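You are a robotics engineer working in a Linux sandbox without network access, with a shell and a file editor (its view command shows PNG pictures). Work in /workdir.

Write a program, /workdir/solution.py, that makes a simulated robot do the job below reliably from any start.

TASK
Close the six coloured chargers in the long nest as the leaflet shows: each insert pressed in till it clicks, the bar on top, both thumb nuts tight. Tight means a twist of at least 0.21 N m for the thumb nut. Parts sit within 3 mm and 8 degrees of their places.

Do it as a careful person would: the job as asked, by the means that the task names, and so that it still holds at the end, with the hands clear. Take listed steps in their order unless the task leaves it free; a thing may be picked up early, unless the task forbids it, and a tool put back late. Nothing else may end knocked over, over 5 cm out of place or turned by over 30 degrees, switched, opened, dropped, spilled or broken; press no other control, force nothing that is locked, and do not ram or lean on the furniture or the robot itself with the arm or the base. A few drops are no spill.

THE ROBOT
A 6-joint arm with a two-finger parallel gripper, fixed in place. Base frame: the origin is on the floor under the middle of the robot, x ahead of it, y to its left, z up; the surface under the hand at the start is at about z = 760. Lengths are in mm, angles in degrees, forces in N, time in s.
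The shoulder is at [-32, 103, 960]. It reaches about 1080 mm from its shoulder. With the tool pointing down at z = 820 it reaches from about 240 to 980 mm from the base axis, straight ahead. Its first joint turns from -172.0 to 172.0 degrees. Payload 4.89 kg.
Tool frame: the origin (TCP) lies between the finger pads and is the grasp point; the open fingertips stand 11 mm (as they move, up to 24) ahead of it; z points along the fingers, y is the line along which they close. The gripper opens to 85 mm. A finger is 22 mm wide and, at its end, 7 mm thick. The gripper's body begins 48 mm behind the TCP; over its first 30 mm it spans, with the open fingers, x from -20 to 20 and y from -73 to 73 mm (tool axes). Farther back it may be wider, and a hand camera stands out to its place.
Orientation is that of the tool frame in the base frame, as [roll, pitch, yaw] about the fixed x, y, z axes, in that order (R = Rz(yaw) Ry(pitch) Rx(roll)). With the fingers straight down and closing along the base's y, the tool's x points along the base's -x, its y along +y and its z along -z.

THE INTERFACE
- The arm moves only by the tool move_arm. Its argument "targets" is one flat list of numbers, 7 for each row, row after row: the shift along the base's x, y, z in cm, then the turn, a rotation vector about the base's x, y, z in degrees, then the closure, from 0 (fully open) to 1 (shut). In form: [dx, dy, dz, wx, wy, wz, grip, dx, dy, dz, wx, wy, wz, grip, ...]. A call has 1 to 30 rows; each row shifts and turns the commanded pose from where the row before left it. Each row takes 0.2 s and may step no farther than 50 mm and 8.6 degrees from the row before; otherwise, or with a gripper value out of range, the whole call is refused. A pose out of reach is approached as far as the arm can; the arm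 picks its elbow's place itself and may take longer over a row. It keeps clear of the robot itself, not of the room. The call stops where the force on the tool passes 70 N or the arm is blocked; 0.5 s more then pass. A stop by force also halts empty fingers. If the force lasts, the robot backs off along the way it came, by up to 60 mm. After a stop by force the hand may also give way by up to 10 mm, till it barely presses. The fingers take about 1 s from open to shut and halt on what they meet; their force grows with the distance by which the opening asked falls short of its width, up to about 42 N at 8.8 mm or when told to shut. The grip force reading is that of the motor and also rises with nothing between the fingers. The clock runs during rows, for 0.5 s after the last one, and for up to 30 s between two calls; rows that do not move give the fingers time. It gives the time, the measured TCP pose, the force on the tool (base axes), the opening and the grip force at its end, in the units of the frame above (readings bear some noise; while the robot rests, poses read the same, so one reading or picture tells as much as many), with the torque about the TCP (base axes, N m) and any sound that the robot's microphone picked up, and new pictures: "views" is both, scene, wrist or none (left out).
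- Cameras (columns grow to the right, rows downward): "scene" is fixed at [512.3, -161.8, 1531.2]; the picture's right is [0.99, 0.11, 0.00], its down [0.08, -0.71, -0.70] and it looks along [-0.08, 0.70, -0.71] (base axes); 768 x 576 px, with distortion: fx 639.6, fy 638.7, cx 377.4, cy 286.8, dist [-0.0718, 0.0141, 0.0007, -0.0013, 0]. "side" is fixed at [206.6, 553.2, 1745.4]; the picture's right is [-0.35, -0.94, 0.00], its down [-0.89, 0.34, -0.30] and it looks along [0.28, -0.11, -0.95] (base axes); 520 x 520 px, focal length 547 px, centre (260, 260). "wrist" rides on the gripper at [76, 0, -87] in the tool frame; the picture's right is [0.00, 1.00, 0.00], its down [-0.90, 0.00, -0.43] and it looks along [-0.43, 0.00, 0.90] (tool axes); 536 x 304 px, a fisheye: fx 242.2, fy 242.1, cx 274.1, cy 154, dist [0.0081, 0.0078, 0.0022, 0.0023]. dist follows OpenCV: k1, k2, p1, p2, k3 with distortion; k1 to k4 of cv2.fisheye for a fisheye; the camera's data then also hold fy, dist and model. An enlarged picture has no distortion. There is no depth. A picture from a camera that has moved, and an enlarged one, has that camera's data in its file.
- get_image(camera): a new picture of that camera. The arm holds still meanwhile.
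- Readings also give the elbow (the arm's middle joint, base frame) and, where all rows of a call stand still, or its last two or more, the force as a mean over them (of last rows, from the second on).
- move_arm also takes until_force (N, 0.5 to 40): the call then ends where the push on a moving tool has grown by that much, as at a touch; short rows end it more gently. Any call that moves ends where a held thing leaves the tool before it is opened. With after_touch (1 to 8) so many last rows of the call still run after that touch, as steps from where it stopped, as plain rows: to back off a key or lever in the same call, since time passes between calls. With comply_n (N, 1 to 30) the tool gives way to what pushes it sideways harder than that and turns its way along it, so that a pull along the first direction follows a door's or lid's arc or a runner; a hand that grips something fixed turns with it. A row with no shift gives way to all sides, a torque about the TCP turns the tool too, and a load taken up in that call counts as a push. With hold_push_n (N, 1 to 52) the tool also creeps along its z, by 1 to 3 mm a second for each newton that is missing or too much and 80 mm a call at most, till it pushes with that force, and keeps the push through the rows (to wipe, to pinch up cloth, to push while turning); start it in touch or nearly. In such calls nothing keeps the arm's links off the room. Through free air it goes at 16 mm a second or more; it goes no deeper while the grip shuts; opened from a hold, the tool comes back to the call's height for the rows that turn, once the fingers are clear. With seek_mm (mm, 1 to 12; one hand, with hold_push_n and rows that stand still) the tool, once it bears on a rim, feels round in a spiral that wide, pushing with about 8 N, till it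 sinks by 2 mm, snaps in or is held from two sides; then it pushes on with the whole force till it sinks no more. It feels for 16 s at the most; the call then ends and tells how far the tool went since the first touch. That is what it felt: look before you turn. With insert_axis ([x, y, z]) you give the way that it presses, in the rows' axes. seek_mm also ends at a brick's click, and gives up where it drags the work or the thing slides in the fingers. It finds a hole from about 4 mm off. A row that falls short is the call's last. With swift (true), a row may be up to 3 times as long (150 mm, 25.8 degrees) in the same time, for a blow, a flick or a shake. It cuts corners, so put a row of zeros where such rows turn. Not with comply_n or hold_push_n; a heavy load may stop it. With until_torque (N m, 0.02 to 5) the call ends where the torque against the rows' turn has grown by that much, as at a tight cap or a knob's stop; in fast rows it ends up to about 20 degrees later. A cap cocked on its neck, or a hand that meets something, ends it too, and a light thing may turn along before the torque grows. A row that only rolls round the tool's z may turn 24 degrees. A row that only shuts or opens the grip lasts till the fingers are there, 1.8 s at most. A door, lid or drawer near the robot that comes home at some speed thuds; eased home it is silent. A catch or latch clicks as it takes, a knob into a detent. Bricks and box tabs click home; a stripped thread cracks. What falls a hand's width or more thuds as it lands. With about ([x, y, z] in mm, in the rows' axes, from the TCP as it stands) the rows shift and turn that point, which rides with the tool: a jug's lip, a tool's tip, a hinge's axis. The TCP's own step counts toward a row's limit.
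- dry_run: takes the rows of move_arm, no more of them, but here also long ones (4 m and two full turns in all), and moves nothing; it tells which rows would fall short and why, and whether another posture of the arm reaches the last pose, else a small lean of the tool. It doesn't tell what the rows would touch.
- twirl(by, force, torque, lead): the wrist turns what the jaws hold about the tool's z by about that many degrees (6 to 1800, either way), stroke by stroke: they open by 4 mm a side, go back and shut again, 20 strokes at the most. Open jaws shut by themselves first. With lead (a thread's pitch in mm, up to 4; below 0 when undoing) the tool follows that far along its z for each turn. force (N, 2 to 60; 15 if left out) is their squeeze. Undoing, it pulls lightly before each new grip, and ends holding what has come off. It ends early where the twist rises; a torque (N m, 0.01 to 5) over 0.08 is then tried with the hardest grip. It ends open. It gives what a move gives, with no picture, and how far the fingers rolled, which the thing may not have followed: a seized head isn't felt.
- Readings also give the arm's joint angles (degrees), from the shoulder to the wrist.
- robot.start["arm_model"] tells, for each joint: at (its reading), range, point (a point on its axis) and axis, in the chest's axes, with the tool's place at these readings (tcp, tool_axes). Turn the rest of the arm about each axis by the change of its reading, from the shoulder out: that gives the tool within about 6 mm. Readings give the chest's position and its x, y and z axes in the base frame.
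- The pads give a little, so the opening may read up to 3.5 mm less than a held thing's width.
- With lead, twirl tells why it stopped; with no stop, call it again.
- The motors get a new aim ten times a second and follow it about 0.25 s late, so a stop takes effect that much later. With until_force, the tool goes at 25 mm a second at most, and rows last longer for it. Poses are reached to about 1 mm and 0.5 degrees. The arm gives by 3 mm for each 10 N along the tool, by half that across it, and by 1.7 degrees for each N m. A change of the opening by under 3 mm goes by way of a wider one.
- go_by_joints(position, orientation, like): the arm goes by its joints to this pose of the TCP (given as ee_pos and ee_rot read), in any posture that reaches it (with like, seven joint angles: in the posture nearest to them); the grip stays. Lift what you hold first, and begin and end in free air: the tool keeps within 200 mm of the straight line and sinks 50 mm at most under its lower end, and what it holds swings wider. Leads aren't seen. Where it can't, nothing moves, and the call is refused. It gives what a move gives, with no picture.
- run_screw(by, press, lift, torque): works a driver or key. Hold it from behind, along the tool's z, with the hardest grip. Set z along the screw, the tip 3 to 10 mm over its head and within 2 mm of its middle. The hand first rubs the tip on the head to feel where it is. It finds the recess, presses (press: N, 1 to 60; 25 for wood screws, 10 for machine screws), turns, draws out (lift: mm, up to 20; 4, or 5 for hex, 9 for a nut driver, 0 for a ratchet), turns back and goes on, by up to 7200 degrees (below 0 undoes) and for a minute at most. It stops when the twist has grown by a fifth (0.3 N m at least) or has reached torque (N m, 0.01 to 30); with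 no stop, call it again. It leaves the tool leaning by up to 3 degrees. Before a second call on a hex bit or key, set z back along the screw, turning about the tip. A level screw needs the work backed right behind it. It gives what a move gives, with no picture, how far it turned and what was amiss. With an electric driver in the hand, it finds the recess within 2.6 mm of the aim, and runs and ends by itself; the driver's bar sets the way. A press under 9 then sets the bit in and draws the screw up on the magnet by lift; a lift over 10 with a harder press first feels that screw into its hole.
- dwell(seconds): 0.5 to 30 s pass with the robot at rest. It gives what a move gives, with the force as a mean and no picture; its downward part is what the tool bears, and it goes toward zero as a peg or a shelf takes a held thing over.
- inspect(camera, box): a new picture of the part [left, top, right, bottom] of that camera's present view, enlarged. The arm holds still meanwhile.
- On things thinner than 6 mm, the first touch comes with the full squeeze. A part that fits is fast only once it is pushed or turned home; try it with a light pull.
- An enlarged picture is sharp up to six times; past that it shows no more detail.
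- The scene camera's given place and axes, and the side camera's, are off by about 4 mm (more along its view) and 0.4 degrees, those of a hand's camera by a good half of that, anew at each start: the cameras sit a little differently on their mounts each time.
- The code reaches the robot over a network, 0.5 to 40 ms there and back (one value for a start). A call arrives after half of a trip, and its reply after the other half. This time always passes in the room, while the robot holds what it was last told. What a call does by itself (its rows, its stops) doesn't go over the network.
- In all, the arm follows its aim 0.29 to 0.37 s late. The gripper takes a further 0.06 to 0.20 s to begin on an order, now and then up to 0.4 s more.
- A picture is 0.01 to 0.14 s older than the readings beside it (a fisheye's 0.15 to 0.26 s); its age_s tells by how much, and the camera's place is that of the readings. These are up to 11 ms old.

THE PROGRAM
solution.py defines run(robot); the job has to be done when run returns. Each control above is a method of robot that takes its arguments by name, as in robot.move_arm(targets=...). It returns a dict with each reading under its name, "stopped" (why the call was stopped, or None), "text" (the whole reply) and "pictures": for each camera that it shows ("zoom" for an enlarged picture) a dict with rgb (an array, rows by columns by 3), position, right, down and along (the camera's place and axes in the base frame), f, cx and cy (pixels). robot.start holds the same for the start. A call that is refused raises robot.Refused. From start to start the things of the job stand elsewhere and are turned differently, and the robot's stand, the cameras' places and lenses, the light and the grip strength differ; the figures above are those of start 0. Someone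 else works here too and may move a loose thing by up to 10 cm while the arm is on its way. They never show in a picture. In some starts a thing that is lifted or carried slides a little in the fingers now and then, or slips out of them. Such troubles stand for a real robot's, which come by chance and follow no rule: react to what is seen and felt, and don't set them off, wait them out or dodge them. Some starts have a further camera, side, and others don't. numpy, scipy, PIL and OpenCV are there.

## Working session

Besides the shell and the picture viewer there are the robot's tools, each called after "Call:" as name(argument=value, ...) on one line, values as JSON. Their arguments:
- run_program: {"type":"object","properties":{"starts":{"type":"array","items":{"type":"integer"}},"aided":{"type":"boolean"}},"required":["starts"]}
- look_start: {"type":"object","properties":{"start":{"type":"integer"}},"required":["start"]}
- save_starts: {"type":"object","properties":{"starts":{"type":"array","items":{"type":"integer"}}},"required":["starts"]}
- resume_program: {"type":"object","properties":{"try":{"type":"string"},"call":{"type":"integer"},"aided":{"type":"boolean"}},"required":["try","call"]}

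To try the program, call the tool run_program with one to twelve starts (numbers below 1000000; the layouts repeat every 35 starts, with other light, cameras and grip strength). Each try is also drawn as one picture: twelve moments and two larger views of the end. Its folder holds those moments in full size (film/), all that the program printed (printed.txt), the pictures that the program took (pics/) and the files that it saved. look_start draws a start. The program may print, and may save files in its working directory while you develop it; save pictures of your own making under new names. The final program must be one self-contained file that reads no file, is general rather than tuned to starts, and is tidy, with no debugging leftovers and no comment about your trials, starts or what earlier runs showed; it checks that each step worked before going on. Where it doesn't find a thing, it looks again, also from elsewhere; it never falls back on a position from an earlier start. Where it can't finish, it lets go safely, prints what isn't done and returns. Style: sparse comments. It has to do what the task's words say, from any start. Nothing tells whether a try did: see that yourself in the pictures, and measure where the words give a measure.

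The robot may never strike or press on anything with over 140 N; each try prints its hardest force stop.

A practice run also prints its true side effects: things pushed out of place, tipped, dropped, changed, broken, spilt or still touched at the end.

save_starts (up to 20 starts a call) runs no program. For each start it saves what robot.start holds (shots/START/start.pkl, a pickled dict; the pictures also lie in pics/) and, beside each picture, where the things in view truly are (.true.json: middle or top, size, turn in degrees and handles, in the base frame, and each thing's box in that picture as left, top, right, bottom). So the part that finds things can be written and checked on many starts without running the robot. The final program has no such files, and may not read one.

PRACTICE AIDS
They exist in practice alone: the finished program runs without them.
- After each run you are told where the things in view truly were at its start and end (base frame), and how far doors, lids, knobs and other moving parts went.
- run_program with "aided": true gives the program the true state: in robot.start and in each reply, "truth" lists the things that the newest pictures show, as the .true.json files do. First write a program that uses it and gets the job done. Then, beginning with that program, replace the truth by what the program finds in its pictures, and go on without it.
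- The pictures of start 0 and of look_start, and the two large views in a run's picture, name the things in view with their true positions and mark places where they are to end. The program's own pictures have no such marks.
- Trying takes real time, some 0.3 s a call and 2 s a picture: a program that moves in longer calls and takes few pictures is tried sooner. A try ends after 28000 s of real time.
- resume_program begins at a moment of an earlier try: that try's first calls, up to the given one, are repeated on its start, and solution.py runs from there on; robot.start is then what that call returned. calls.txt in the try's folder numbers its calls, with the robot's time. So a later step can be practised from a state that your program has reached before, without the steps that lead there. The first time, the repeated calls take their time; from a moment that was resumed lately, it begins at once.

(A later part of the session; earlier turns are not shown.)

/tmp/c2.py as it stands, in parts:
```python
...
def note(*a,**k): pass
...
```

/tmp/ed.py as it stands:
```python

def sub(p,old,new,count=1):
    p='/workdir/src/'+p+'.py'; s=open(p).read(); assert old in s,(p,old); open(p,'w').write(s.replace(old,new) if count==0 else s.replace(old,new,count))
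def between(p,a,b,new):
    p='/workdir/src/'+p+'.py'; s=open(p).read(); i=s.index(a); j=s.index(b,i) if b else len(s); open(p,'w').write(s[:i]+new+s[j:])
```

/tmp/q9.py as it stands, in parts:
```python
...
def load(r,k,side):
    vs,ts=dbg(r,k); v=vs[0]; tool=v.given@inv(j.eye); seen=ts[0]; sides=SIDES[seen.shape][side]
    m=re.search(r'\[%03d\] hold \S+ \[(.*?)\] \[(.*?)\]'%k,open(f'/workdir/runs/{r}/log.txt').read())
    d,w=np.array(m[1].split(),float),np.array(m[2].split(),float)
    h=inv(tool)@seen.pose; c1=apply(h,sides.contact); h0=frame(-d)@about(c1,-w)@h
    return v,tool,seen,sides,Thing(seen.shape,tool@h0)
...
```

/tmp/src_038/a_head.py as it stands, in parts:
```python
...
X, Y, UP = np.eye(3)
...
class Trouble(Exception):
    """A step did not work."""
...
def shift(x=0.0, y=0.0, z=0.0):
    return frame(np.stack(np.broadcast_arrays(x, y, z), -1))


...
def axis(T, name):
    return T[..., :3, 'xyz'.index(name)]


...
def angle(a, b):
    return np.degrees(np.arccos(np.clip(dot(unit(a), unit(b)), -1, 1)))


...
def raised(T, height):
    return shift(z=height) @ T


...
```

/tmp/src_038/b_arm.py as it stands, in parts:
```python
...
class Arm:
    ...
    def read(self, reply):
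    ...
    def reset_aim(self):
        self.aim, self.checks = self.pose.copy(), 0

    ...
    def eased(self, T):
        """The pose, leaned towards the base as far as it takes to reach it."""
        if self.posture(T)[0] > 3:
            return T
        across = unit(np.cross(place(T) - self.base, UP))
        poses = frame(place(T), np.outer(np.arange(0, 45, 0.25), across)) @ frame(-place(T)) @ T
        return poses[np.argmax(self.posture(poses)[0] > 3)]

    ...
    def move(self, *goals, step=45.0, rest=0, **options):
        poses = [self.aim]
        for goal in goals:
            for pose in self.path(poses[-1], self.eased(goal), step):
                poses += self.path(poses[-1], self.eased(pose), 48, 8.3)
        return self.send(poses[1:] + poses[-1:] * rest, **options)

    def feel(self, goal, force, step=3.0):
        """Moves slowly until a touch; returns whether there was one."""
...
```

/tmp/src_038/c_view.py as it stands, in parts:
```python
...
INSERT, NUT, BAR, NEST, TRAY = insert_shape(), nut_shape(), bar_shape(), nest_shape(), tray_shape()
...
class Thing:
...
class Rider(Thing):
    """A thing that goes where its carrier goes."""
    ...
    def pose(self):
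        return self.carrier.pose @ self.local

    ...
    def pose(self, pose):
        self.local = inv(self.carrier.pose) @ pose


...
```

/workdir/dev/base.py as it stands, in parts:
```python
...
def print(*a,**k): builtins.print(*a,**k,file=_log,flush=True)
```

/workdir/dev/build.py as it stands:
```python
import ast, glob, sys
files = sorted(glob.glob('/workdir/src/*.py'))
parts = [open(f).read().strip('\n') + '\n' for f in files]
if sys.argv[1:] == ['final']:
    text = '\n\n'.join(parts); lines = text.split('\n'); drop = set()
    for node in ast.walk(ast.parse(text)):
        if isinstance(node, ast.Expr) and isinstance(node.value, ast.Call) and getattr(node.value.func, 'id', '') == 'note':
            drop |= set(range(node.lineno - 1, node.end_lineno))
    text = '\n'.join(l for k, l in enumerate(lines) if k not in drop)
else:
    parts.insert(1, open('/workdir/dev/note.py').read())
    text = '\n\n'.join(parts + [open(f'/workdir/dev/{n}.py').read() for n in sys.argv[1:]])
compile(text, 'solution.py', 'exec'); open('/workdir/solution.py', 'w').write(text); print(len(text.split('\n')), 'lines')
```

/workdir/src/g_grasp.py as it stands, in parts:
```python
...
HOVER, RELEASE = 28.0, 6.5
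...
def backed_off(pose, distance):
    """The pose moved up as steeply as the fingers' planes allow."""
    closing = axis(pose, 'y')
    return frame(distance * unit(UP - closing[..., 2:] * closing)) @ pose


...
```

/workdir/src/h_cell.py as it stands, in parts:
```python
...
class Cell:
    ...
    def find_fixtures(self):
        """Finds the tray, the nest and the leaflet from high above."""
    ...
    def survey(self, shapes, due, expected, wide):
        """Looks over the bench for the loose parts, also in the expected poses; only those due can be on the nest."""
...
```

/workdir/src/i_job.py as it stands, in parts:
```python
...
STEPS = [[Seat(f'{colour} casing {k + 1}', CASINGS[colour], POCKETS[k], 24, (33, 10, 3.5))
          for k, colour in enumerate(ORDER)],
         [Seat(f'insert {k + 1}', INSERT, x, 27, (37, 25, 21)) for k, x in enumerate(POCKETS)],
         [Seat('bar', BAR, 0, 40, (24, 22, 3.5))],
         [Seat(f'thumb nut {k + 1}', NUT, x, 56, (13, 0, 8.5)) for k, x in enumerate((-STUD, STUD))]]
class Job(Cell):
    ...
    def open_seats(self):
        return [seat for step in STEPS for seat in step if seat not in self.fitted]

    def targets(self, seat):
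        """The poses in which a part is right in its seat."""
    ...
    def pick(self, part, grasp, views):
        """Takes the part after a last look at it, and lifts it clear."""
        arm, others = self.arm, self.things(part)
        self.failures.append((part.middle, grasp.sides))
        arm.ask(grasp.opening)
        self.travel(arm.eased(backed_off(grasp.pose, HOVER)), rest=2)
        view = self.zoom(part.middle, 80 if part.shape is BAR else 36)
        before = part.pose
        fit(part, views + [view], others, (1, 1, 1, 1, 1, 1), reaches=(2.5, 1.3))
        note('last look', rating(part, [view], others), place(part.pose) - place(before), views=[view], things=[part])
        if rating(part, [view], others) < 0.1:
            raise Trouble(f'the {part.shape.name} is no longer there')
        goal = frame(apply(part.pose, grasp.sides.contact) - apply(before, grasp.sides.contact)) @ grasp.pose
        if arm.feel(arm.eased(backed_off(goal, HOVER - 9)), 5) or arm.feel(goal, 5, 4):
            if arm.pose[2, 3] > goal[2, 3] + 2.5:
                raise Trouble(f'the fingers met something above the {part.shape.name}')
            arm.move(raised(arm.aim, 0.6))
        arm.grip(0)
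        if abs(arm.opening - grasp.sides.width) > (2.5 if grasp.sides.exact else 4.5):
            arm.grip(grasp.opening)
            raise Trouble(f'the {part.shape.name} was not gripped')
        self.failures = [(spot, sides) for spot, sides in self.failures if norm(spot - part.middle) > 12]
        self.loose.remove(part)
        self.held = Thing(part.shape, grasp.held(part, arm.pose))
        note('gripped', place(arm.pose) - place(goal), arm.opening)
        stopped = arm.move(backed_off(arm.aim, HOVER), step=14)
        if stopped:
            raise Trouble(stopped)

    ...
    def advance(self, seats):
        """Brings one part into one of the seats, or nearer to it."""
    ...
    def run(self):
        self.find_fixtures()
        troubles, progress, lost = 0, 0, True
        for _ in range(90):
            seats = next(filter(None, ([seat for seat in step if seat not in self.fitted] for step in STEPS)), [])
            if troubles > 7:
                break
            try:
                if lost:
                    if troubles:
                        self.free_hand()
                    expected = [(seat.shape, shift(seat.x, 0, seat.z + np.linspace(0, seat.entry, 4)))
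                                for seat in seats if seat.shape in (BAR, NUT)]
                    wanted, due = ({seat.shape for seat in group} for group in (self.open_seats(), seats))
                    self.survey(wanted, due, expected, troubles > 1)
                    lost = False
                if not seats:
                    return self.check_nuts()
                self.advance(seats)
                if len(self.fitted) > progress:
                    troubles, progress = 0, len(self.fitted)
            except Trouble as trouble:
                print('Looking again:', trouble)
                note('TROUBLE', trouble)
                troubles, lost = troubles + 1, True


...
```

```bash
cd /workdir; grep -n "" runs/042_start20/log.txt | sed -n 14,75p | cut -c1-230; ls runs/042_start20/dbg | grep tray
```

```text
14:      . t=718.7 [655.7, 672.8, 1077.5] [171.2, -11.6, 91.6] err [ 1.  -1.   1.6] F [0.4, -0.3, -0.2] w 84.8  
15:      . t=721.3 [791.5, 525.9, 1076.0] [171.2, -13.7, 78.3] err [ 1.3 -0.8  2. ] F [-1.4, 0.5, 0.4] w 84.8  
16:      . t=723.9 [663.3, 358.8, 1080.5] [179.9, -11.9, 68.5] err [ 3.3 -0.8  1. ] F [-1.0, 0.9, -0.8] w 84.8  
17:      . t=726.5 [527.8, 505.3, 1079.1] [180.0, -11.9, 84.4] err [ 0.7  0.7 -0.4] F [-0.6, 0.8, 0.5] w 84.8  
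18:t=726 cpu=8 [003] survey [('bar', 0.95, array([-0., 66.,  4.])), ('thumb nut', 0.76, array([156., -33.,   5.])), ('thumb nut', 0.69, array([-156.,  -33.,    5.]))]
19:      . t=735.5 [621.2, 751.8, 942.6] [-176.8, -19.9, 89.4] err [ 2.1 -1.5  3.5] F [-0.2, 0.0, -0.2] w 84.8  
20:      . t=738.3 [737.1, 553.1, 934.1] [170.5, -18.9, 79.8] err [ 1.4 -0.5  0.3] F [0.4, 0.1, -0.4] w 84.8  
21:t=738 cpu=8 [004] study bar 0.97 [695.28 735.51 790.84] 0.85 | truth clamp bar [ 0.28  0.51 -1.16] yaw -45.0 tilt 0
22:t=738 cpu=9  room to draw 38.0
23:      . t=744.1 [602.7, 640.5, 821.3] [179.9, 0.2, -134.9] err [ 0.6 -1.   0.2] F [0.2, 0.4, 0.0] w 36.5  
24:      . t=745.8 [602.1, 640.7, 808.2] [179.9, 0.2, -134.9] err [ 0.  -0.8  1.1] F [-0.7, -0.7, 0.1] w 36.5  
25:      . t=747.8 [601.8, 640.9, 808.2] [179.7, 0.2, -134.9] err [-0.3  -0.31  0.49] F [-0.2, 2.2, 0.0] w 23.5  
26:      . t=750.5 [577.3, 614.8, 808.2] [179.8, 0.4, -134.9] err [2.1  0.49 0.49] F [1.7, 2.3, 0.3] w 23.5  
27:t=750 cpu=9  drawn [-24.5 -26.1   0. ] 23.5
28:      . t=751.5 [576.2, 614.2, 808.0] [179.8, 0.4, -134.9] err [ 0.45 -0.24  0.02] F [0.3, -0.5, -0.3] w 34.7  
29:      . t=752.6 [575.9, 614.0, 848.5] [179.8, 0.4, -134.9] err [ 0.15 -0.44  0.52] F [-0.1, 0.9, -0.6] w 34.7  
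30:      . t=758.0 [588.8, 664.7, 1144.6] [179.8, -23.1, -4.1] err [ 0.25 -0.04  0.02] F [-0.5, 0.6, 0.9] w 34.7  
31:t=758 cpu=9 [005] tray [  0.62 -36.05   0.  ]
32:      . t=761.0 [524.4, 777.8, 958.1] [-174.2, -1.6, -0.1] err [-2.35 -0.34  1.72] F [0.1, 0.0, -0.7] w 34.7  
33:      . t=763.6 [657.2, 607.4, 941.2] [-165.7, -13.6, -14.8] err [-1.25 -1.44  2.12] F [0.7, -0.8, 0.1] w 34.7  
34:t=764 cpu=9 [006] study bar 0.87 [670.39 709.27 790.89] 0.9 | truth clamp bar [-0.61  0.27 -1.11] yaw -45.0 tilt 0
35:t=764 cpu=9  room to draw 2.0
36:t=764 cpu=9  direct bar 0 46.15 5.33 38.0
37:      . t=766.7 [666.7, 707.1, 843.5] [-174.5, -0.3, -44.7] err [-0.55  0.56 -0.18] F [0.3, -0.6, -0.4] w 38.4  
38:t=767 cpu=9 [007] last look 0.97 [ 0.32 -0.09  0.06] | truth clamp bar [-0.37  0.2  -1.04] yaw -45.0 tilt 0
39:      . t=768.0 [668.5, 706.9, 834.8] [-174.5, -0.3, -44.7] err [ 0.35 -0.04  0.02] F [0.5, -0.8, -1.3] w 38.4  
40:      . t=769.7 [668.9, 708.4, 815.3] [-174.5, -0.3, -44.7] err [-0.52  0.17 -0.59] F [-0.1, 0.1, -0.7] w 38.4  
41:      . t=771.2 [668.8, 708.4, 815.5] [-174.5, -0.3, -44.7] err [-0.53  0.14 -0.06] F [-0.4, -0.7, -0.4] w 26.3  
42:t=771 cpu=9  gripped [-0.62  0.16 -0.39] 26.3
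43:      . t=772.3 [668.4, 705.7, 843.4] [-174.5, -0.3, -44.7] err [ 0.87 -0.76 -0.06] F [0.1, 1.0, -2.7] w 26.3  
44:      . t=778.8 [558.5, 490.3, 894.6] [-173.6, 0.0, 136.9] err [-0.83 -0.56  1.34] F [0.0, -0.3, -2.9] w 26.3  
45:t=779 cpu=9 [008] hold 0.65 [ 0.01 -0.15  0.29] [ 0.11 -0.08  0.17] | truth clamp bar [ 0.59  0.15 -1.22] yaw 137.0 tilt 1
46:      . t=779.8 [559.5, 490.9, 894.5] [-173.6, 0.0, 136.9] err [ 0.07 -0.06  0.94] F [-0.3, 0.1, -2.9] w 26.3  
47:      . t=781.5 [559.1, 490.7, 884.6] [-173.5, 0.0, 136.9] err [-0.33 -0.26  0.04] F [0.9, -0.7, -1.9] w 26.3  
48:      . t=784.4 [558.9, 490.5, 858.2] [-173.6, -0.1, 137.0] err [-0.59 -0.42  2.62] F [-0.4, 0.0, -2.2] w 26.3 stopped in row 10: the force on the tool changed by as much as was asked; the commanded pose now lies on the r 
49:t=784 cpu=10  lowered (0, 0) 3 -0.37 [-0.57 -0.47]
50:      . t=785.5 [559.1, 490.4, 858.2] [-173.5, -0.1, 137.0] err [-0.36 -0.57  0.05] F [-0.4, -0.2, -0.9] w 32.8  
51:      . t=786.6 [561.7, 493.6, 897.9] [-173.6, -0.1, 137.0] err [-0.76 -0.67  0.05] F [0.1, 1.2, 0.5] w 32.8  
52:      . t=790.5 [588.2, 521.6, 1019.4] [179.7, -17.8, -132.8] err [-0.06 -1.17 -0.35] F [0.1, 0.6, 0.4] w 32.8  
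53:t=790 cpu=10  seat bar 0.86 [-0.04 -0.53  0.  ]
54:t=790 cpu=10 [009] confirm 0.9
55:      . t=793.7 [710.0, 506.9, 931.0] [-179.4, 7.3, -88.4] err [ 0.04 -0.47 -0.15] F [0.8, 0.2, 0.7] w 32.8  
56:      . t=799.9 [710.7, 549.5, 931.4] [179.5, 7.6, 89.4] err [-0.06  0.13  0.25] F [0.7, 0.1, -0.6] w 32.8  
57:t=800 cpu=10 [010] study thumb nut 0.73 [711.21 529.08 792.43] 0.26 | truth thumb nut [ 0.21  0.08 -0.57] yaw -45.0 tilt 0
58:t=800 cpu=11  direct thumb nut 1 0 0.08 0.26 41.7
59:      . t=807.4 [710.5, 527.0, 840.8] [-179.8, 0.0, -89.0] err [-0.46 -2.17 -1.35] F [-0.2, 0.2, -0.2] w 41.4  
60:t=807 cpu=11 [011] last look 0.69 [ 0.04 -0.08 -0.17] | truth thumb nut [ 0.25 -0.   -0.74] yaw -45.0 tilt 0
61:      . t=808.9 [710.7, 529.5, 832.2] [-179.8, 0.0, -89.0] err [-0.36  0.43 -0.75] F [0.3, 0.7, -0.1] w 41.4  
62:      . t=810.6 [711.3, 528.7, 814.2] [-179.8, 0.0, -89.0] err [ 0.19 -0.32  0.17] F [0.1, 0.1, 1.1] w 41.4  
63:      . t=811.9 [711.3, 528.7, 814.2] [-179.8, 0.0, -89.0] err [ 0.16 -0.29  0.07] F [-0.1, 0.2, -0.4] w 30.1  
64:t=812 cpu=11  gripped [ 0.14 -0.34  0.2 ] 30.1
65:      . t=813.0 [709.1, 529.4, 842.0] [-179.8, 0.0, -89.0] err [-1.94  0.41 -0.13] F [-1.2, 0.0, -1.0] w 30.1  
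66:      . t=815.9 [453.4, 585.8, 894.8] [180.0, 0.3, -133.3] err [-0.14 -1.19  0.07] F [0.3, 0.0, -1.3] w 30.1  
67:t=816 cpu=12 [012] hold 0.86 [-0.  0. -0.] [ 0. -0.  0.] | truth thumb nut [ 0.69  0.1  -1.14] yaw -89.0 tilt 1
68:      . t=817.6 [453.5, 585.8, 894.9] [180.0, 0.3, -133.3] err [-0.04 -1.19  0.17] F [-1.0, -0.3, -0.4] w 30.1  
69:      . t=819.3 [452.7, 587.3, 886.5] [180.0, 0.3, -133.3] err [-0.84  0.31  0.77] F [-0.5, 0.3, -0.5] w 30.1  
70:      . t=821.0 [453.3, 586.3, 877.5] [180.0, 0.3, -133.3] err [-0.25 -0.72  9.84] F [0.4, 0.1, 0.3] w 30.1 stopped in row 6: the force on the tool changed by as much as was asked; the commanded pose now lies on the ro 
71:t=821 cpu=12  lowered (0, 0) 3 6.81 [-0.22 -0.67]
72:      . t=822.8 [454.0, 586.8, 877.4] [180.0, 0.3, -133.3] err [ 0.52 -0.2  -0.02] F [-0.5, 0.0, 0.3] w 35.9  
73:      . t=823.9 [453.9, 586.9, 917.4] [180.0, 0.3, -133.3] err [ 0.42 -0.1  -0.02] F [0.6, 1.0, 0.8] w 35.9  
74:      . t=825.2 [454.1, 586.8, 898.3] [180.0, 0.3, -133.3] err [ 0.32 -0.4  -1.62] F [0.4, 1.1, -0.5] w 44.1  
75:      . t=826.4 [454.8, 586.9, 891.4] [180.0, 0.3, -133.3] err [ 1.02 -0.3  -0.52] F [0.0, 0.2, -0.3] w 44.1  
005_tray.jpg
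```

```bash
cd /workdir; grep -v "^      \." runs/042_start20/log.txt | sed -n 18,70p | cut -c1-200; cat runs/042_start20/printed.txt
```

```text
t=800 cpu=11  direct thumb nut 1 0 0.08 0.26 41.7
t=807 cpu=11 [011] last look 0.69 [ 0.04 -0.08 -0.17] | truth thumb nut [ 0.25 -0.   -0.74] yaw -45.0 tilt 0
t=812 cpu=11  gripped [ 0.14 -0.34  0.2 ] 30.1
t=816 cpu=12 [012] hold 0.86 [-0.  0. -0.] [ 0. -0.  0.] | truth thumb nut [ 0.69  0.1  -1.14] yaw -89.0 tilt 1
t=821 cpu=12  lowered (0, 0) 3 6.81 [-0.22 -0.67]
t=895 cpu=12  twirl -3.27 None 7
t=963 cpu=12  twirl -3.07 None 6
t=1002 cpu=12  twirl -0.87 the twist at the wrist rose to the torque asked for 4
t=1006 cpu=12  seat bar 0.85 [ 0.32 -0.58  0.  ]
t=1006 cpu=12 [013] confirm 0.91
t=1015 cpu=13 [014] study thumb nut 0.73 [490.4  749.06 792.28] 0.83 | truth thumb nut [ 0.4   0.06 -0.72] yaw -45.0 tilt 0
t=1015 cpu=13  direct thumb nut 2 1 0.25 0.83 41.7
t=1018 cpu=13 [015] last look 0.85 [-0.03  0.04 -0.19] | truth thumb nut [ 0.36  0.1  -0.91] yaw -45.0 tilt 0
t=1022 cpu=13  gripped [ 0.34 -0.64  0.07] 28.0
t=1027 cpu=14 [016] hold 0.76 [-0. -0. -0.] [-0. -0. -0.] | truth thumb nut [-0.32  0.21 -0.51] yaw -110.0 tilt 1
t=1032 cpu=14  lowered (0, 0) 3 6.64 [0.22 0.1 ]
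t=1110 cpu=14  twirl -3.27 None 7
t=1176 cpu=14  twirl -1.87 None 6
t=1213 cpu=15  twirl -0.87 the twist at the wrist rose to the torque asked for 4
t=1216 cpu=15  seat bar 0.82 [ 0.36 -0.56 -0.  ]
t=1216 cpu=15 [017] confirm 0.9
t=1235 cpu=15  twirl 0.03 the twist at the wrist rose to the torque asked for 2
t=1239 cpu=15  seat bar 0.8 [ 0.4  -0.57 -0.  ]
t=1239 cpu=15 [018] confirm 0.9
t=1261 cpu=15  twirl -0.27 the twist at the wrist rose to the torque asked for 2
t=1264 cpu=15  seat bar 0.83 [ 0.44 -0.57 -0.  ]
t=1264 cpu=15 [019] confirm 0.9
[]
```

View /workdir/runs/042_start20/dbg/005_tray.jpg

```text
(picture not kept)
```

```bash
cd /workdir; python3 - <<'E'
exec(open('/tmp/ed.py').read())
sub('i_job',"""        if arm.feel(arm.eased(backed_off(goal, HOVER - 9)), 5) or arm.feel(goal, 5, 4):
            if arm.pose[2, 3] > goal[2, 3] + 2.5:
                raise Trouble(f'the fingers met something above the {part.shape.name}')
            arm.move(raised(arm.aim, 0.6))
""","""        if arm.feel(arm.eased(backed_off(goal, HOVER - 9)), 5) or arm.feel(goal, 5, 4):
            if arm.pose[2, 3] > goal[2, 3] + 2.5:
                raise Trouble(f'the fingers met something above the {part.shape.name}')
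            arm.move(raised(arm.aim, 0.6))
        elif part.shape is BAR and angle(axis(goal, 'z'), -UP) > 8:
            # The higher finger of a leaning hand needs all the depth there is.
            arm.feel(raised(goal, -3), 3, 1)
""")
sub('i_job',"if troubles > 7:","if troubles > 10:")
E
cat > dev/resume3.py <<'E'
MOST_DRAWN = 0
def run(robot):
    START, DONE = eval(open('/workdir/dev/resume.cfg').read())
    class Proxy:
        start = pickle.load(open(f'/workdir/shots/{START}/start.pkl', 'rb'))
        def __getattr__(self, name): return getattr(robot, name)
    job = Job(Proxy()); job.arm.read(robot.start); job.arm.reset_aim()
    job.arm.move(raised(job.arm.aim, max(0, 1050 - job.arm.aim[2, 3])))
    job.fitted = {STEPS[2][0]: Thing(BAR, shift(z=-1e3))}; job.find_fixtures(); job.fitted = {}
    for seat in job.open_seats():
        if DONE(seat): job.fitted[seat] = Rider(seat.shape, job.targets(seat)[0], job.nest)
    job.survey({BAR, NUT}, {BAR}, [], False)
    try:
        job.advance(STEPS[2]); job.advance(STEPS[2])
    except Trouble as t:
        note('TROUBLE', t)
E
python3 dev/build.py resume3; python3 - <<'E'
import numpy as np
print(np.arange(0,0,2)[np.logical_and.accumulate(np.zeros((0,5)).max(1)<8)].max(initial=0))
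E
```

```text
1841 lines
0
```

Call:
resume_program(try="038_start20", call=349, aided=true)

```text
start 20: the program ran to its end; ended at 776 s after 51 calls; force stops 0; side effects: none; picture: runs/043_start20/film.png
truly, at the start (base frame, mm): closing nest middle [557.0, 489.0, 806.0], turned -43.0 degrees; blue casing middle [651.0, 593.0, 793.0], turned 45.0 degrees; red casing middle [767.0, 740.0, 788.0], turned -172.0 degrees; yellow casing middle [585.0, 658.0, 793.0], turned 45.0 degrees; yellow casing middle [683.0, 560.0, 793.0], turned 45.0 degrees; blue casing middle [482.0, 884.0, 788.0], turned 45.0 degrees; red casing middle [618.0, 625.0, 793.0], turned 45.0 degrees; clamp bar middle [695.0, 735.0, 792.0], turned -45.0 degrees; power insert middle [567.0, 769.0, 789.0], turned 45.0 degrees; power insert middle [744.0, 497.0, 767.0], turned 51.0 degrees; power insert middle [688.0, 821.0, 767.0], turned -139.0 degrees; power insert middle [665.0, 672.0, 789.0], turned 45.0 degrees; power insert middle [697.0, 639.0, 789.0], turned 45.0 degrees; power insert middle [503.0, 631.0, 767.0], turned -83.0 degrees; thumb nut middle [515.0, 775.0, 793.0], turned -45.0 degrees; thumb nut middle [735.0, 554.0, 793.0], turned -45.0 degrees
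truly, at the end (base frame, mm): closing nest middle [557.0, 489.0, 806.0], turned -43.0 degrees; blue casing middle [488.0, 555.0, 796.0], turned 48.0 degrees; red casing middle [627.0, 425.0, 796.0], turned 47.0 degrees; yellow casing middle [572.0, 477.0, 796.0], turned 47.0 degrees; yellow casing middle [544.0, 503.0, 796.0], turned 47.0 degrees; blue casing middle [599.0, 451.0, 796.0], turned -133.0 degrees; red casing middle [516.0, 529.0, 796.0], turned 47.0 degrees; clamp bar middle [601.0, 639.0, 794.0], turned -45.0 degrees; power insert middle [572.0, 477.0, 808.0], turned 47.0 degrees; power insert middle [627.0, 425.0, 808.0], turned 47.0 degrees; power insert middle [488.0, 555.0, 808.0], turned 48.0 degrees; power insert middle [516.0, 529.0, 808.0], turned 47.0 degrees; power insert middle [544.0, 503.0, 808.0], turned 47.0 degrees; power insert middle [599.0, 451.0, 808.0], turned 46.0 degrees; thumb nut middle [515.0, 775.0, 793.0], turned -45.0 degrees; thumb nut middle [736.0, 554.0, 793.0], turned -45.0 degrees
```

```bash
cd /workdir; tail -32 runs/043_start20/log.txt | cut -c1-230
```

```text
t=726 cpu=7 [003] survey [('bar', 0.96, array([-0., 66.,  4.])), ('thumb nut', 0.76, array([156., -33.,   5.])), ('thumb nut', 0.69, array([-156.,  -33.,    5.]))]
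      . t=734.7 [621.8, 751.6, 942.2] [-176.7, -19.7, 89.3] err [ 2.6 -1.6  3.1] F [-0.2, 0.0, -0.2] w 84.8  
      . t=737.5 [737.0, 553.0, 933.8] [170.5, -18.4, 79.9] err [ 1.3 -0.5  0.7] F [0.4, 0.1, -0.4] w 84.8  
t=738 cpu=8 [004] study bar 0.98 [695.4  735.47 790.85] 0.77 | truth clamp bar [ 0.4   0.47 -1.15] yaw -45.0 tilt 0
t=738 cpu=8  room to draw 0.0
t=738 cpu=8  park 0 114.69 114.92 12.81 38.0 [597.89 637.41 801.01]
      . t=744.4 [690.2, 721.9, 939.5] [-164.7, 2.2, -52.4] err [ 0.5 -0.6 -0.4] F [0.3, 0.5, -0.2] w 38.5  
      . t=746.3 [687.0, 727.1, 843.5] [-167.2, -0.3, -45.0] err [-1.1 -1.2  0.3] F [-0.7, -0.7, 0.1] w 38.5  
t=746 cpu=8 [005] last look 0.97 [-0.08 -0.05  0.05] | truth clamp bar [ 0.33  0.41 -1.11] yaw -45.0 tilt 0
      . t=747.7 [689.3, 729.5, 835.0] [-167.2, -0.3, -45.0] err [-0.1 -0.2  0.5] F [-0.4, 0.7, 0.4] w 38.5  
      . t=749.4 [693.1, 732.1, 816.7] [-167.2, -0.3, -45.0] err [ 0.74 -0.63  0.72] F [-0.5, 0.3, 0.2] w 38.5  
      . t=750.9 [692.8, 732.5, 815.1] [-167.2, -0.2, -45.0] err [ 0.44 -0.16  2.12] F [0.5, 0.6, 1.3] w 38.5 stopped in row 4: the force on the tool changed by as much as was asked; the commanded pose now lies on the ro 
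      . t=752.4 [692.6, 732.3, 815.1] [-167.3, -0.2, -45.0] err [ 0.11 -0.31  0.06] F [-1.5, -0.9, -0.1] w 27.3  
t=752 cpu=8  gripped [ 0.22 -0.38 -0.84] 27.3
      . t=753.5 [689.6, 727.8, 842.2] [-167.3, -0.2, -45.0] err [ 1.51 -0.41 -0.14] F [0.9, -0.4, -2.1] w 27.3  
      . t=755.3 [593.7, 632.8, 845.3] [-167.2, -0.2, -45.0] err [-1.69 -1.61  2.06] F [0.1, 0.1, -2.2] w 27.3  
      . t=758.2 [595.2, 634.0, 817.2] [-167.3, -0.2, -45.0] err [-0.19 -0.41 10.96] F [-0.2, -0.4, -2.8] w 27.3 stopped in row 12: the force on the tool changed by as much as was asked; the commanded pose now lies on the r 
      . t=759.3 [595.4, 634.2, 817.2] [-167.3, -0.2, -45.0] err [ 0.03 -0.21 -0.08] F [-0.8, 0.3, 0.6] w 37.3  
      . t=760.4 [590.0, 628.2, 855.3] [-167.3, -0.2, -45.0] err [ 0.83 -0.01 -0.98] F [0.0, 0.5, 0.5] w 37.3  
      . t=763.4 [494.1, 728.8, 952.6] [176.7, -2.0, 0.1] err [ 1.83 -1.71 -1.38] F [0.1, -0.4, -0.3] w 37.3  
      . t=765.9 [586.7, 538.1, 941.1] [-165.3, -13.1, -16.9] err [ 0.83 -0.41 -0.18] F [-0.2, -0.6, 0.5] w 37.3  
t=766 cpu=8 [006] study bar 0.75 [598.5  637.76 793.58] 0.72 | truth clamp bar [-0.5   0.76 -0.42] yaw -45.0 tilt 0
t=766 cpu=8  direct bar 0 0.22 0.72 38.0
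      . t=769.0 [598.6, 637.6, 842.1] [179.4, 0.1, -45.0] err [-0.27 -0.61 -0.98] F [0.1, -0.3, -0.7] w 37.9  
t=769 cpu=8 [007] last look 0.97 [ 0.21  0.   -0.03] | truth clamp bar [-0.33  0.76 -0.46] yaw -45.0 tilt 0
      . t=770.5 [599.6, 637.9, 833.7] [179.4, 0.1, -45.0] err [ 0.63 -0.21 -0.38] F [0.2, -0.1, -0.5] w 37.9  
      . t=772.2 [599.7, 638.2, 814.2] [179.4, 0.1, -45.0] err [ 0.9   0.23 -0.87] F [-0.8, 0.5, 0.1] w 37.9  
      . t=773.5 [599.6, 638.1, 814.4] [179.4, 0.1, -45.0] err [ 0.65  0.09 -0.19] F [-0.3, 0.8, 0.5] w 26.0  
t=774 cpu=8  gripped [ 0.77  0.1  -0.65] 26.0
      . t=774.8 [600.5, 638.2, 842.7] [179.4, 0.1, -45.0] err [ 1.35 -0.01  0.11] F [0.8, 0.5, 0.1] w 16.6  
      . t=775.8 [600.0, 638.2, 854.0] [179.3, 0.1, -45.0] err [ 42.85 147.89 -35.69] F [0.0, -0.5, 0.9] w 0.0 stopped in row 3: the held thing left the tool; the commanded pose is now the measured one 
t=776 cpu=8  TROUBLE stopped in row 3: the held thing left the tool; the commanded pose is now the measured one
```

```bash
cd /workdir; python3 dev/build.py; cp -r src /tmp/src_044
```

```text
1823 lines
```

Call:
run_program(starts=[25,50,53], aided=true)

```text
start 25: the program ran to its end; ended at 2732 s after 999 calls; force stops 0; side effects: none; picture: runs/044_start25/film.png
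truly, at the start (base frame, mm): closing nest middle [563.0, 403.0, 806.0], turned 134.0 degrees; blue casing middle [844.0, 591.0, 788.0], turned -13.0 degrees; red casing middle [556.0, 617.0, 793.0], turned 45.0 degrees; yellow casing middle [621.0, 552.0, 793.0], turned 45.0 degrees; yellow casing middle [718.0, 454.0, 793.0], turned 45.0 degrees; blue casing middle [562.0, 734.0, 788.0], turned -121.0 degrees; red casing middle [653.0, 519.0, 793.0], turned 45.0 degrees; clamp bar middle [730.0, 629.0, 792.0], turned -45.0 degrees; power insert middle [766.0, 670.0, 767.0], turned -148.0 degrees; power insert middle [635.0, 631.0, 789.0], turned 45.0 degrees; power insert middle [738.0, 713.0, 767.0], turned -41.0 degrees; power insert middle [761.0, 362.0, 767.0], turned 39.0 degrees; power insert middle [733.0, 533.0, 789.0], turned 45.0 degrees; power insert middle [794.0, 660.0, 774.0], turned 23.0 degrees; thumb nut middle [550.0, 669.0, 793.0], turned -45.0 degrees; thumb nut middle [771.0, 448.0, 793.0], turned -45.0 degrees
truly, at the end (base frame, mm): closing nest middle [563.0, 403.0, 806.0], turned 134.0 degrees; blue casing middle [630.0, 336.0, 796.0], turned -136.0 degrees; red casing middle [604.0, 363.0, 796.0], turned -136.0 degrees; yellow casing middle [551.0, 418.0, 796.0], turned -136.0 degrees; yellow casing middle [578.0, 390.0, 796.0], turned -136.0 degrees; blue casing middle [524.0, 443.0, 796.0], turned -135.0 degrees; red casing middle [498.0, 473.0, 796.0], turned 45.0 degrees; clamp bar middle [564.0, 404.0, 835.0], turned -46.0 degrees; power insert middle [551.0, 418.0, 808.0], turned -135.0 degrees; power insert middle [630.0, 336.0, 808.0], turned -135.0 degrees; power insert middle [578.0, 390.0, 808.0], turned -135.0 degrees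; power insert middle [524.0, 443.0, 808.0], turned -135.0 degrees; power insert middle [604.0, 363.0, 808.0], turned -136.0 degrees; power insert middle [498.0, 473.0, 808.0], turned -135.0 degrees; thumb nut middle [464.0, 505.0, 849.0], turned -73.0 degrees; thumb nut middle [662.0, 301.0, 849.0], turned 35.0 degrees
Looking again: the fingers met something above the insert
Looking again: the fingers met something above the insert
Looking again: the fingers met something above the insert
Looking again: the fingers met something above the insert
Looking again: the fingers met something above the insert
Looking again: the fingers met something above the insert
Looking again: the fingers met something above the insert
Looking again: the fingers met something above the insert
Looking again: the fingers met something above the insert
Done: six chargers closed and clamped.

start 50: the program ran to its end; ended at 1252 s after 476 calls; force stops 0; side effects: none; picture: runs/044_start50/film.png
truly, at the start (base frame, mm): closing nest middle [588.0, 445.0, 806.0], turned -50.0 degrees; blue casing middle [686.0, 557.0, 793.0], turned 45.0 degrees; red casing middle [556.0, 687.0, 793.0], turned 45.0 degrees; yellow casing middle [621.0, 622.0, 793.0], turned 45.0 degrees; yellow casing middle [670.0, 498.0, 788.0], turned 150.0 degrees; blue casing middle [528.0, 820.0, 770.0], turned -117.0 degrees; red casing middle [727.0, 424.0, 788.0], turned 121.0 degrees; clamp bar middle [730.0, 699.0, 792.0], turned -45.0 degrees; power insert middle [602.0, 734.0, 789.0], turned 45.0 degrees; power insert middle [556.0, 571.0, 767.0], turned 132.0 degrees; power insert middle [747.0, 761.0, 767.0], turned -154.0 degrees; power insert middle [700.0, 636.0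, 789.0], turned 45.0 degrees; power insert middle [733.0, 604.0, 789.0], turned 45.0 degrees; power insert middle [765.0, 571.0, 789.0], turned 45.0 degrees; thumb nut middle [550.0, 740.0, 793.0], turned -45.0 degrees; thumb nut middle [798.0, 543.0, 796.0], turned 28.0 degrees
truly, at the end (base frame, mm): closing nest middle [588.0, 445.0, 806.0], turned -50.0 degrees; blue casing middle [624.0, 401.0, 796.0], turned 40.0 degrees; red casing middle [552.0, 489.0, 796.0], turned 38.0 degrees; yellow casing middle [600.0, 430.0, 796.0], turned 40.0 degrees; yellow casing middle [575.0, 459.0, 796.0], turned 40.0 degrees; blue casing middle [527.0, 518.0, 796.0], turned -141.0 degrees; red casing middle [648.0, 372.0, 796.0], turned 40.0 degrees; clamp bar middle [587.0, 445.0, 835.0], turned 130.0 degrees; power insert middle [624.0, 401.0, 808.0], turned 40.0 degrees; power insert middle [648.0, 372.0, 808.0], turned 41.0 degrees; power insert middle [527.0, 518.0, 808.0], turned 39.0 degrees; power insert middle [600.0, 430.0, 808.0], turned 40.0 degrees; power insert middle [552.0, 489.0, 808.0], turned 40.0 degrees; power insert middle [575.0, 459.0, 808.0], turned 40.0 degrees; thumb nut middle [679.0, 336.0, 849.0], turned -150.0 degrees; thumb nut middle [497.0, 554.0, 849.0], turned -57.0 degrees
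Looking again: stopped in row 9: the held thing left the tool; the commanded pose is now the measured one
Done: six chargers closed and clamped.

start 53: the program ran to its end; ended at 1298 s after 492 calls; force stops 0; side effects: none; picture: runs/044_start53/film.png
truly, at the start (base frame, mm): closing nest middle [643.0, 417.0, 806.0], turned -40.0 degrees; blue casing middle [756.0, 487.0, 793.0], turned 45.0 degrees; red casing middle [854.0, 646.0, 788.0], turned 99.0 degrees; yellow casing middle [691.0, 552.0, 793.0], turned 45.0 degrees; yellow casing middle [789.0, 454.0, 793.0], turned 45.0 degrees; blue casing middle [659.0, 584.0, 793.0], turned 45.0 degrees; red casing middle [724.0, 519.0, 793.0], turned 45.0 degrees; clamp bar middle [801.0, 629.0, 792.0], turned -45.0 degrees; power insert middle [586.0, 755.0, 767.0], turned 100.0 degrees; power insert middle [705.0, 631.0, 789.0], turned 45.0 degrees; power insert middle [609.0, 573.0, 779.0], turned 125.0 degrees; power insert middle [771.0, 566.0, 789.0], turned 45.0 degrees; power insert middle [818.0, 361.0, 767.0], turned -99.0 degrees; power insert middle [836.0, 501.0, 789.0], turned 45.0 degrees; thumb nut middle [621.0, 669.0, 793.0], turned -45.0 degrees; thumb nut middle [826.0, 427.0, 796.0], turned -132.0 degrees
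truly, at the end (base frame, mm): closing nest middle [643.0, 417.0, 806.0], turned -40.0 degrees; blue casing middle [685.0, 379.0, 796.0], turned 49.0 degrees; red casing middle [600.0, 453.0, 796.0], turned -130.0 degrees; yellow casing middle [658.0, 404.0, 796.0], turned 50.0 degrees; yellow casing middle [630.0, 430.0, 796.0], turned 49.0 degrees; blue casing middle [571.0, 478.0, 796.0], turned 50.0 degrees; red casing middle [716.0, 355.0, 796.0], turned 50.0 degrees; clamp bar middle [643.0, 416.0, 835.0], turned 140.0 degrees; power insert middle [600.0, 453.0, 808.0], turned 49.0 degrees; power insert middle [685.0, 379.0, 808.0], turned 50.0 degrees; power insert middle [571.0, 478.0, 808.0], turned 49.0 degrees; power insert middle [716.0, 355.0, 808.0], turned 50.0 degrees; power insert middle [630.0, 430.0, 808.0], turned 50.0 degrees; power insert middle [658.0, 404.0, 808.0], turned 50.0 degrees; thumb nut middle [535.0, 509.0, 849.0], turned -111.0 degrees; thumb nut middle [751.0, 325.0, 849.0], turned 159.0 degrees
Looking again: stopped in row 3: the held thing left the tool; the commanded pose is now the measured one
Done: six chargers closed and clamped.
```

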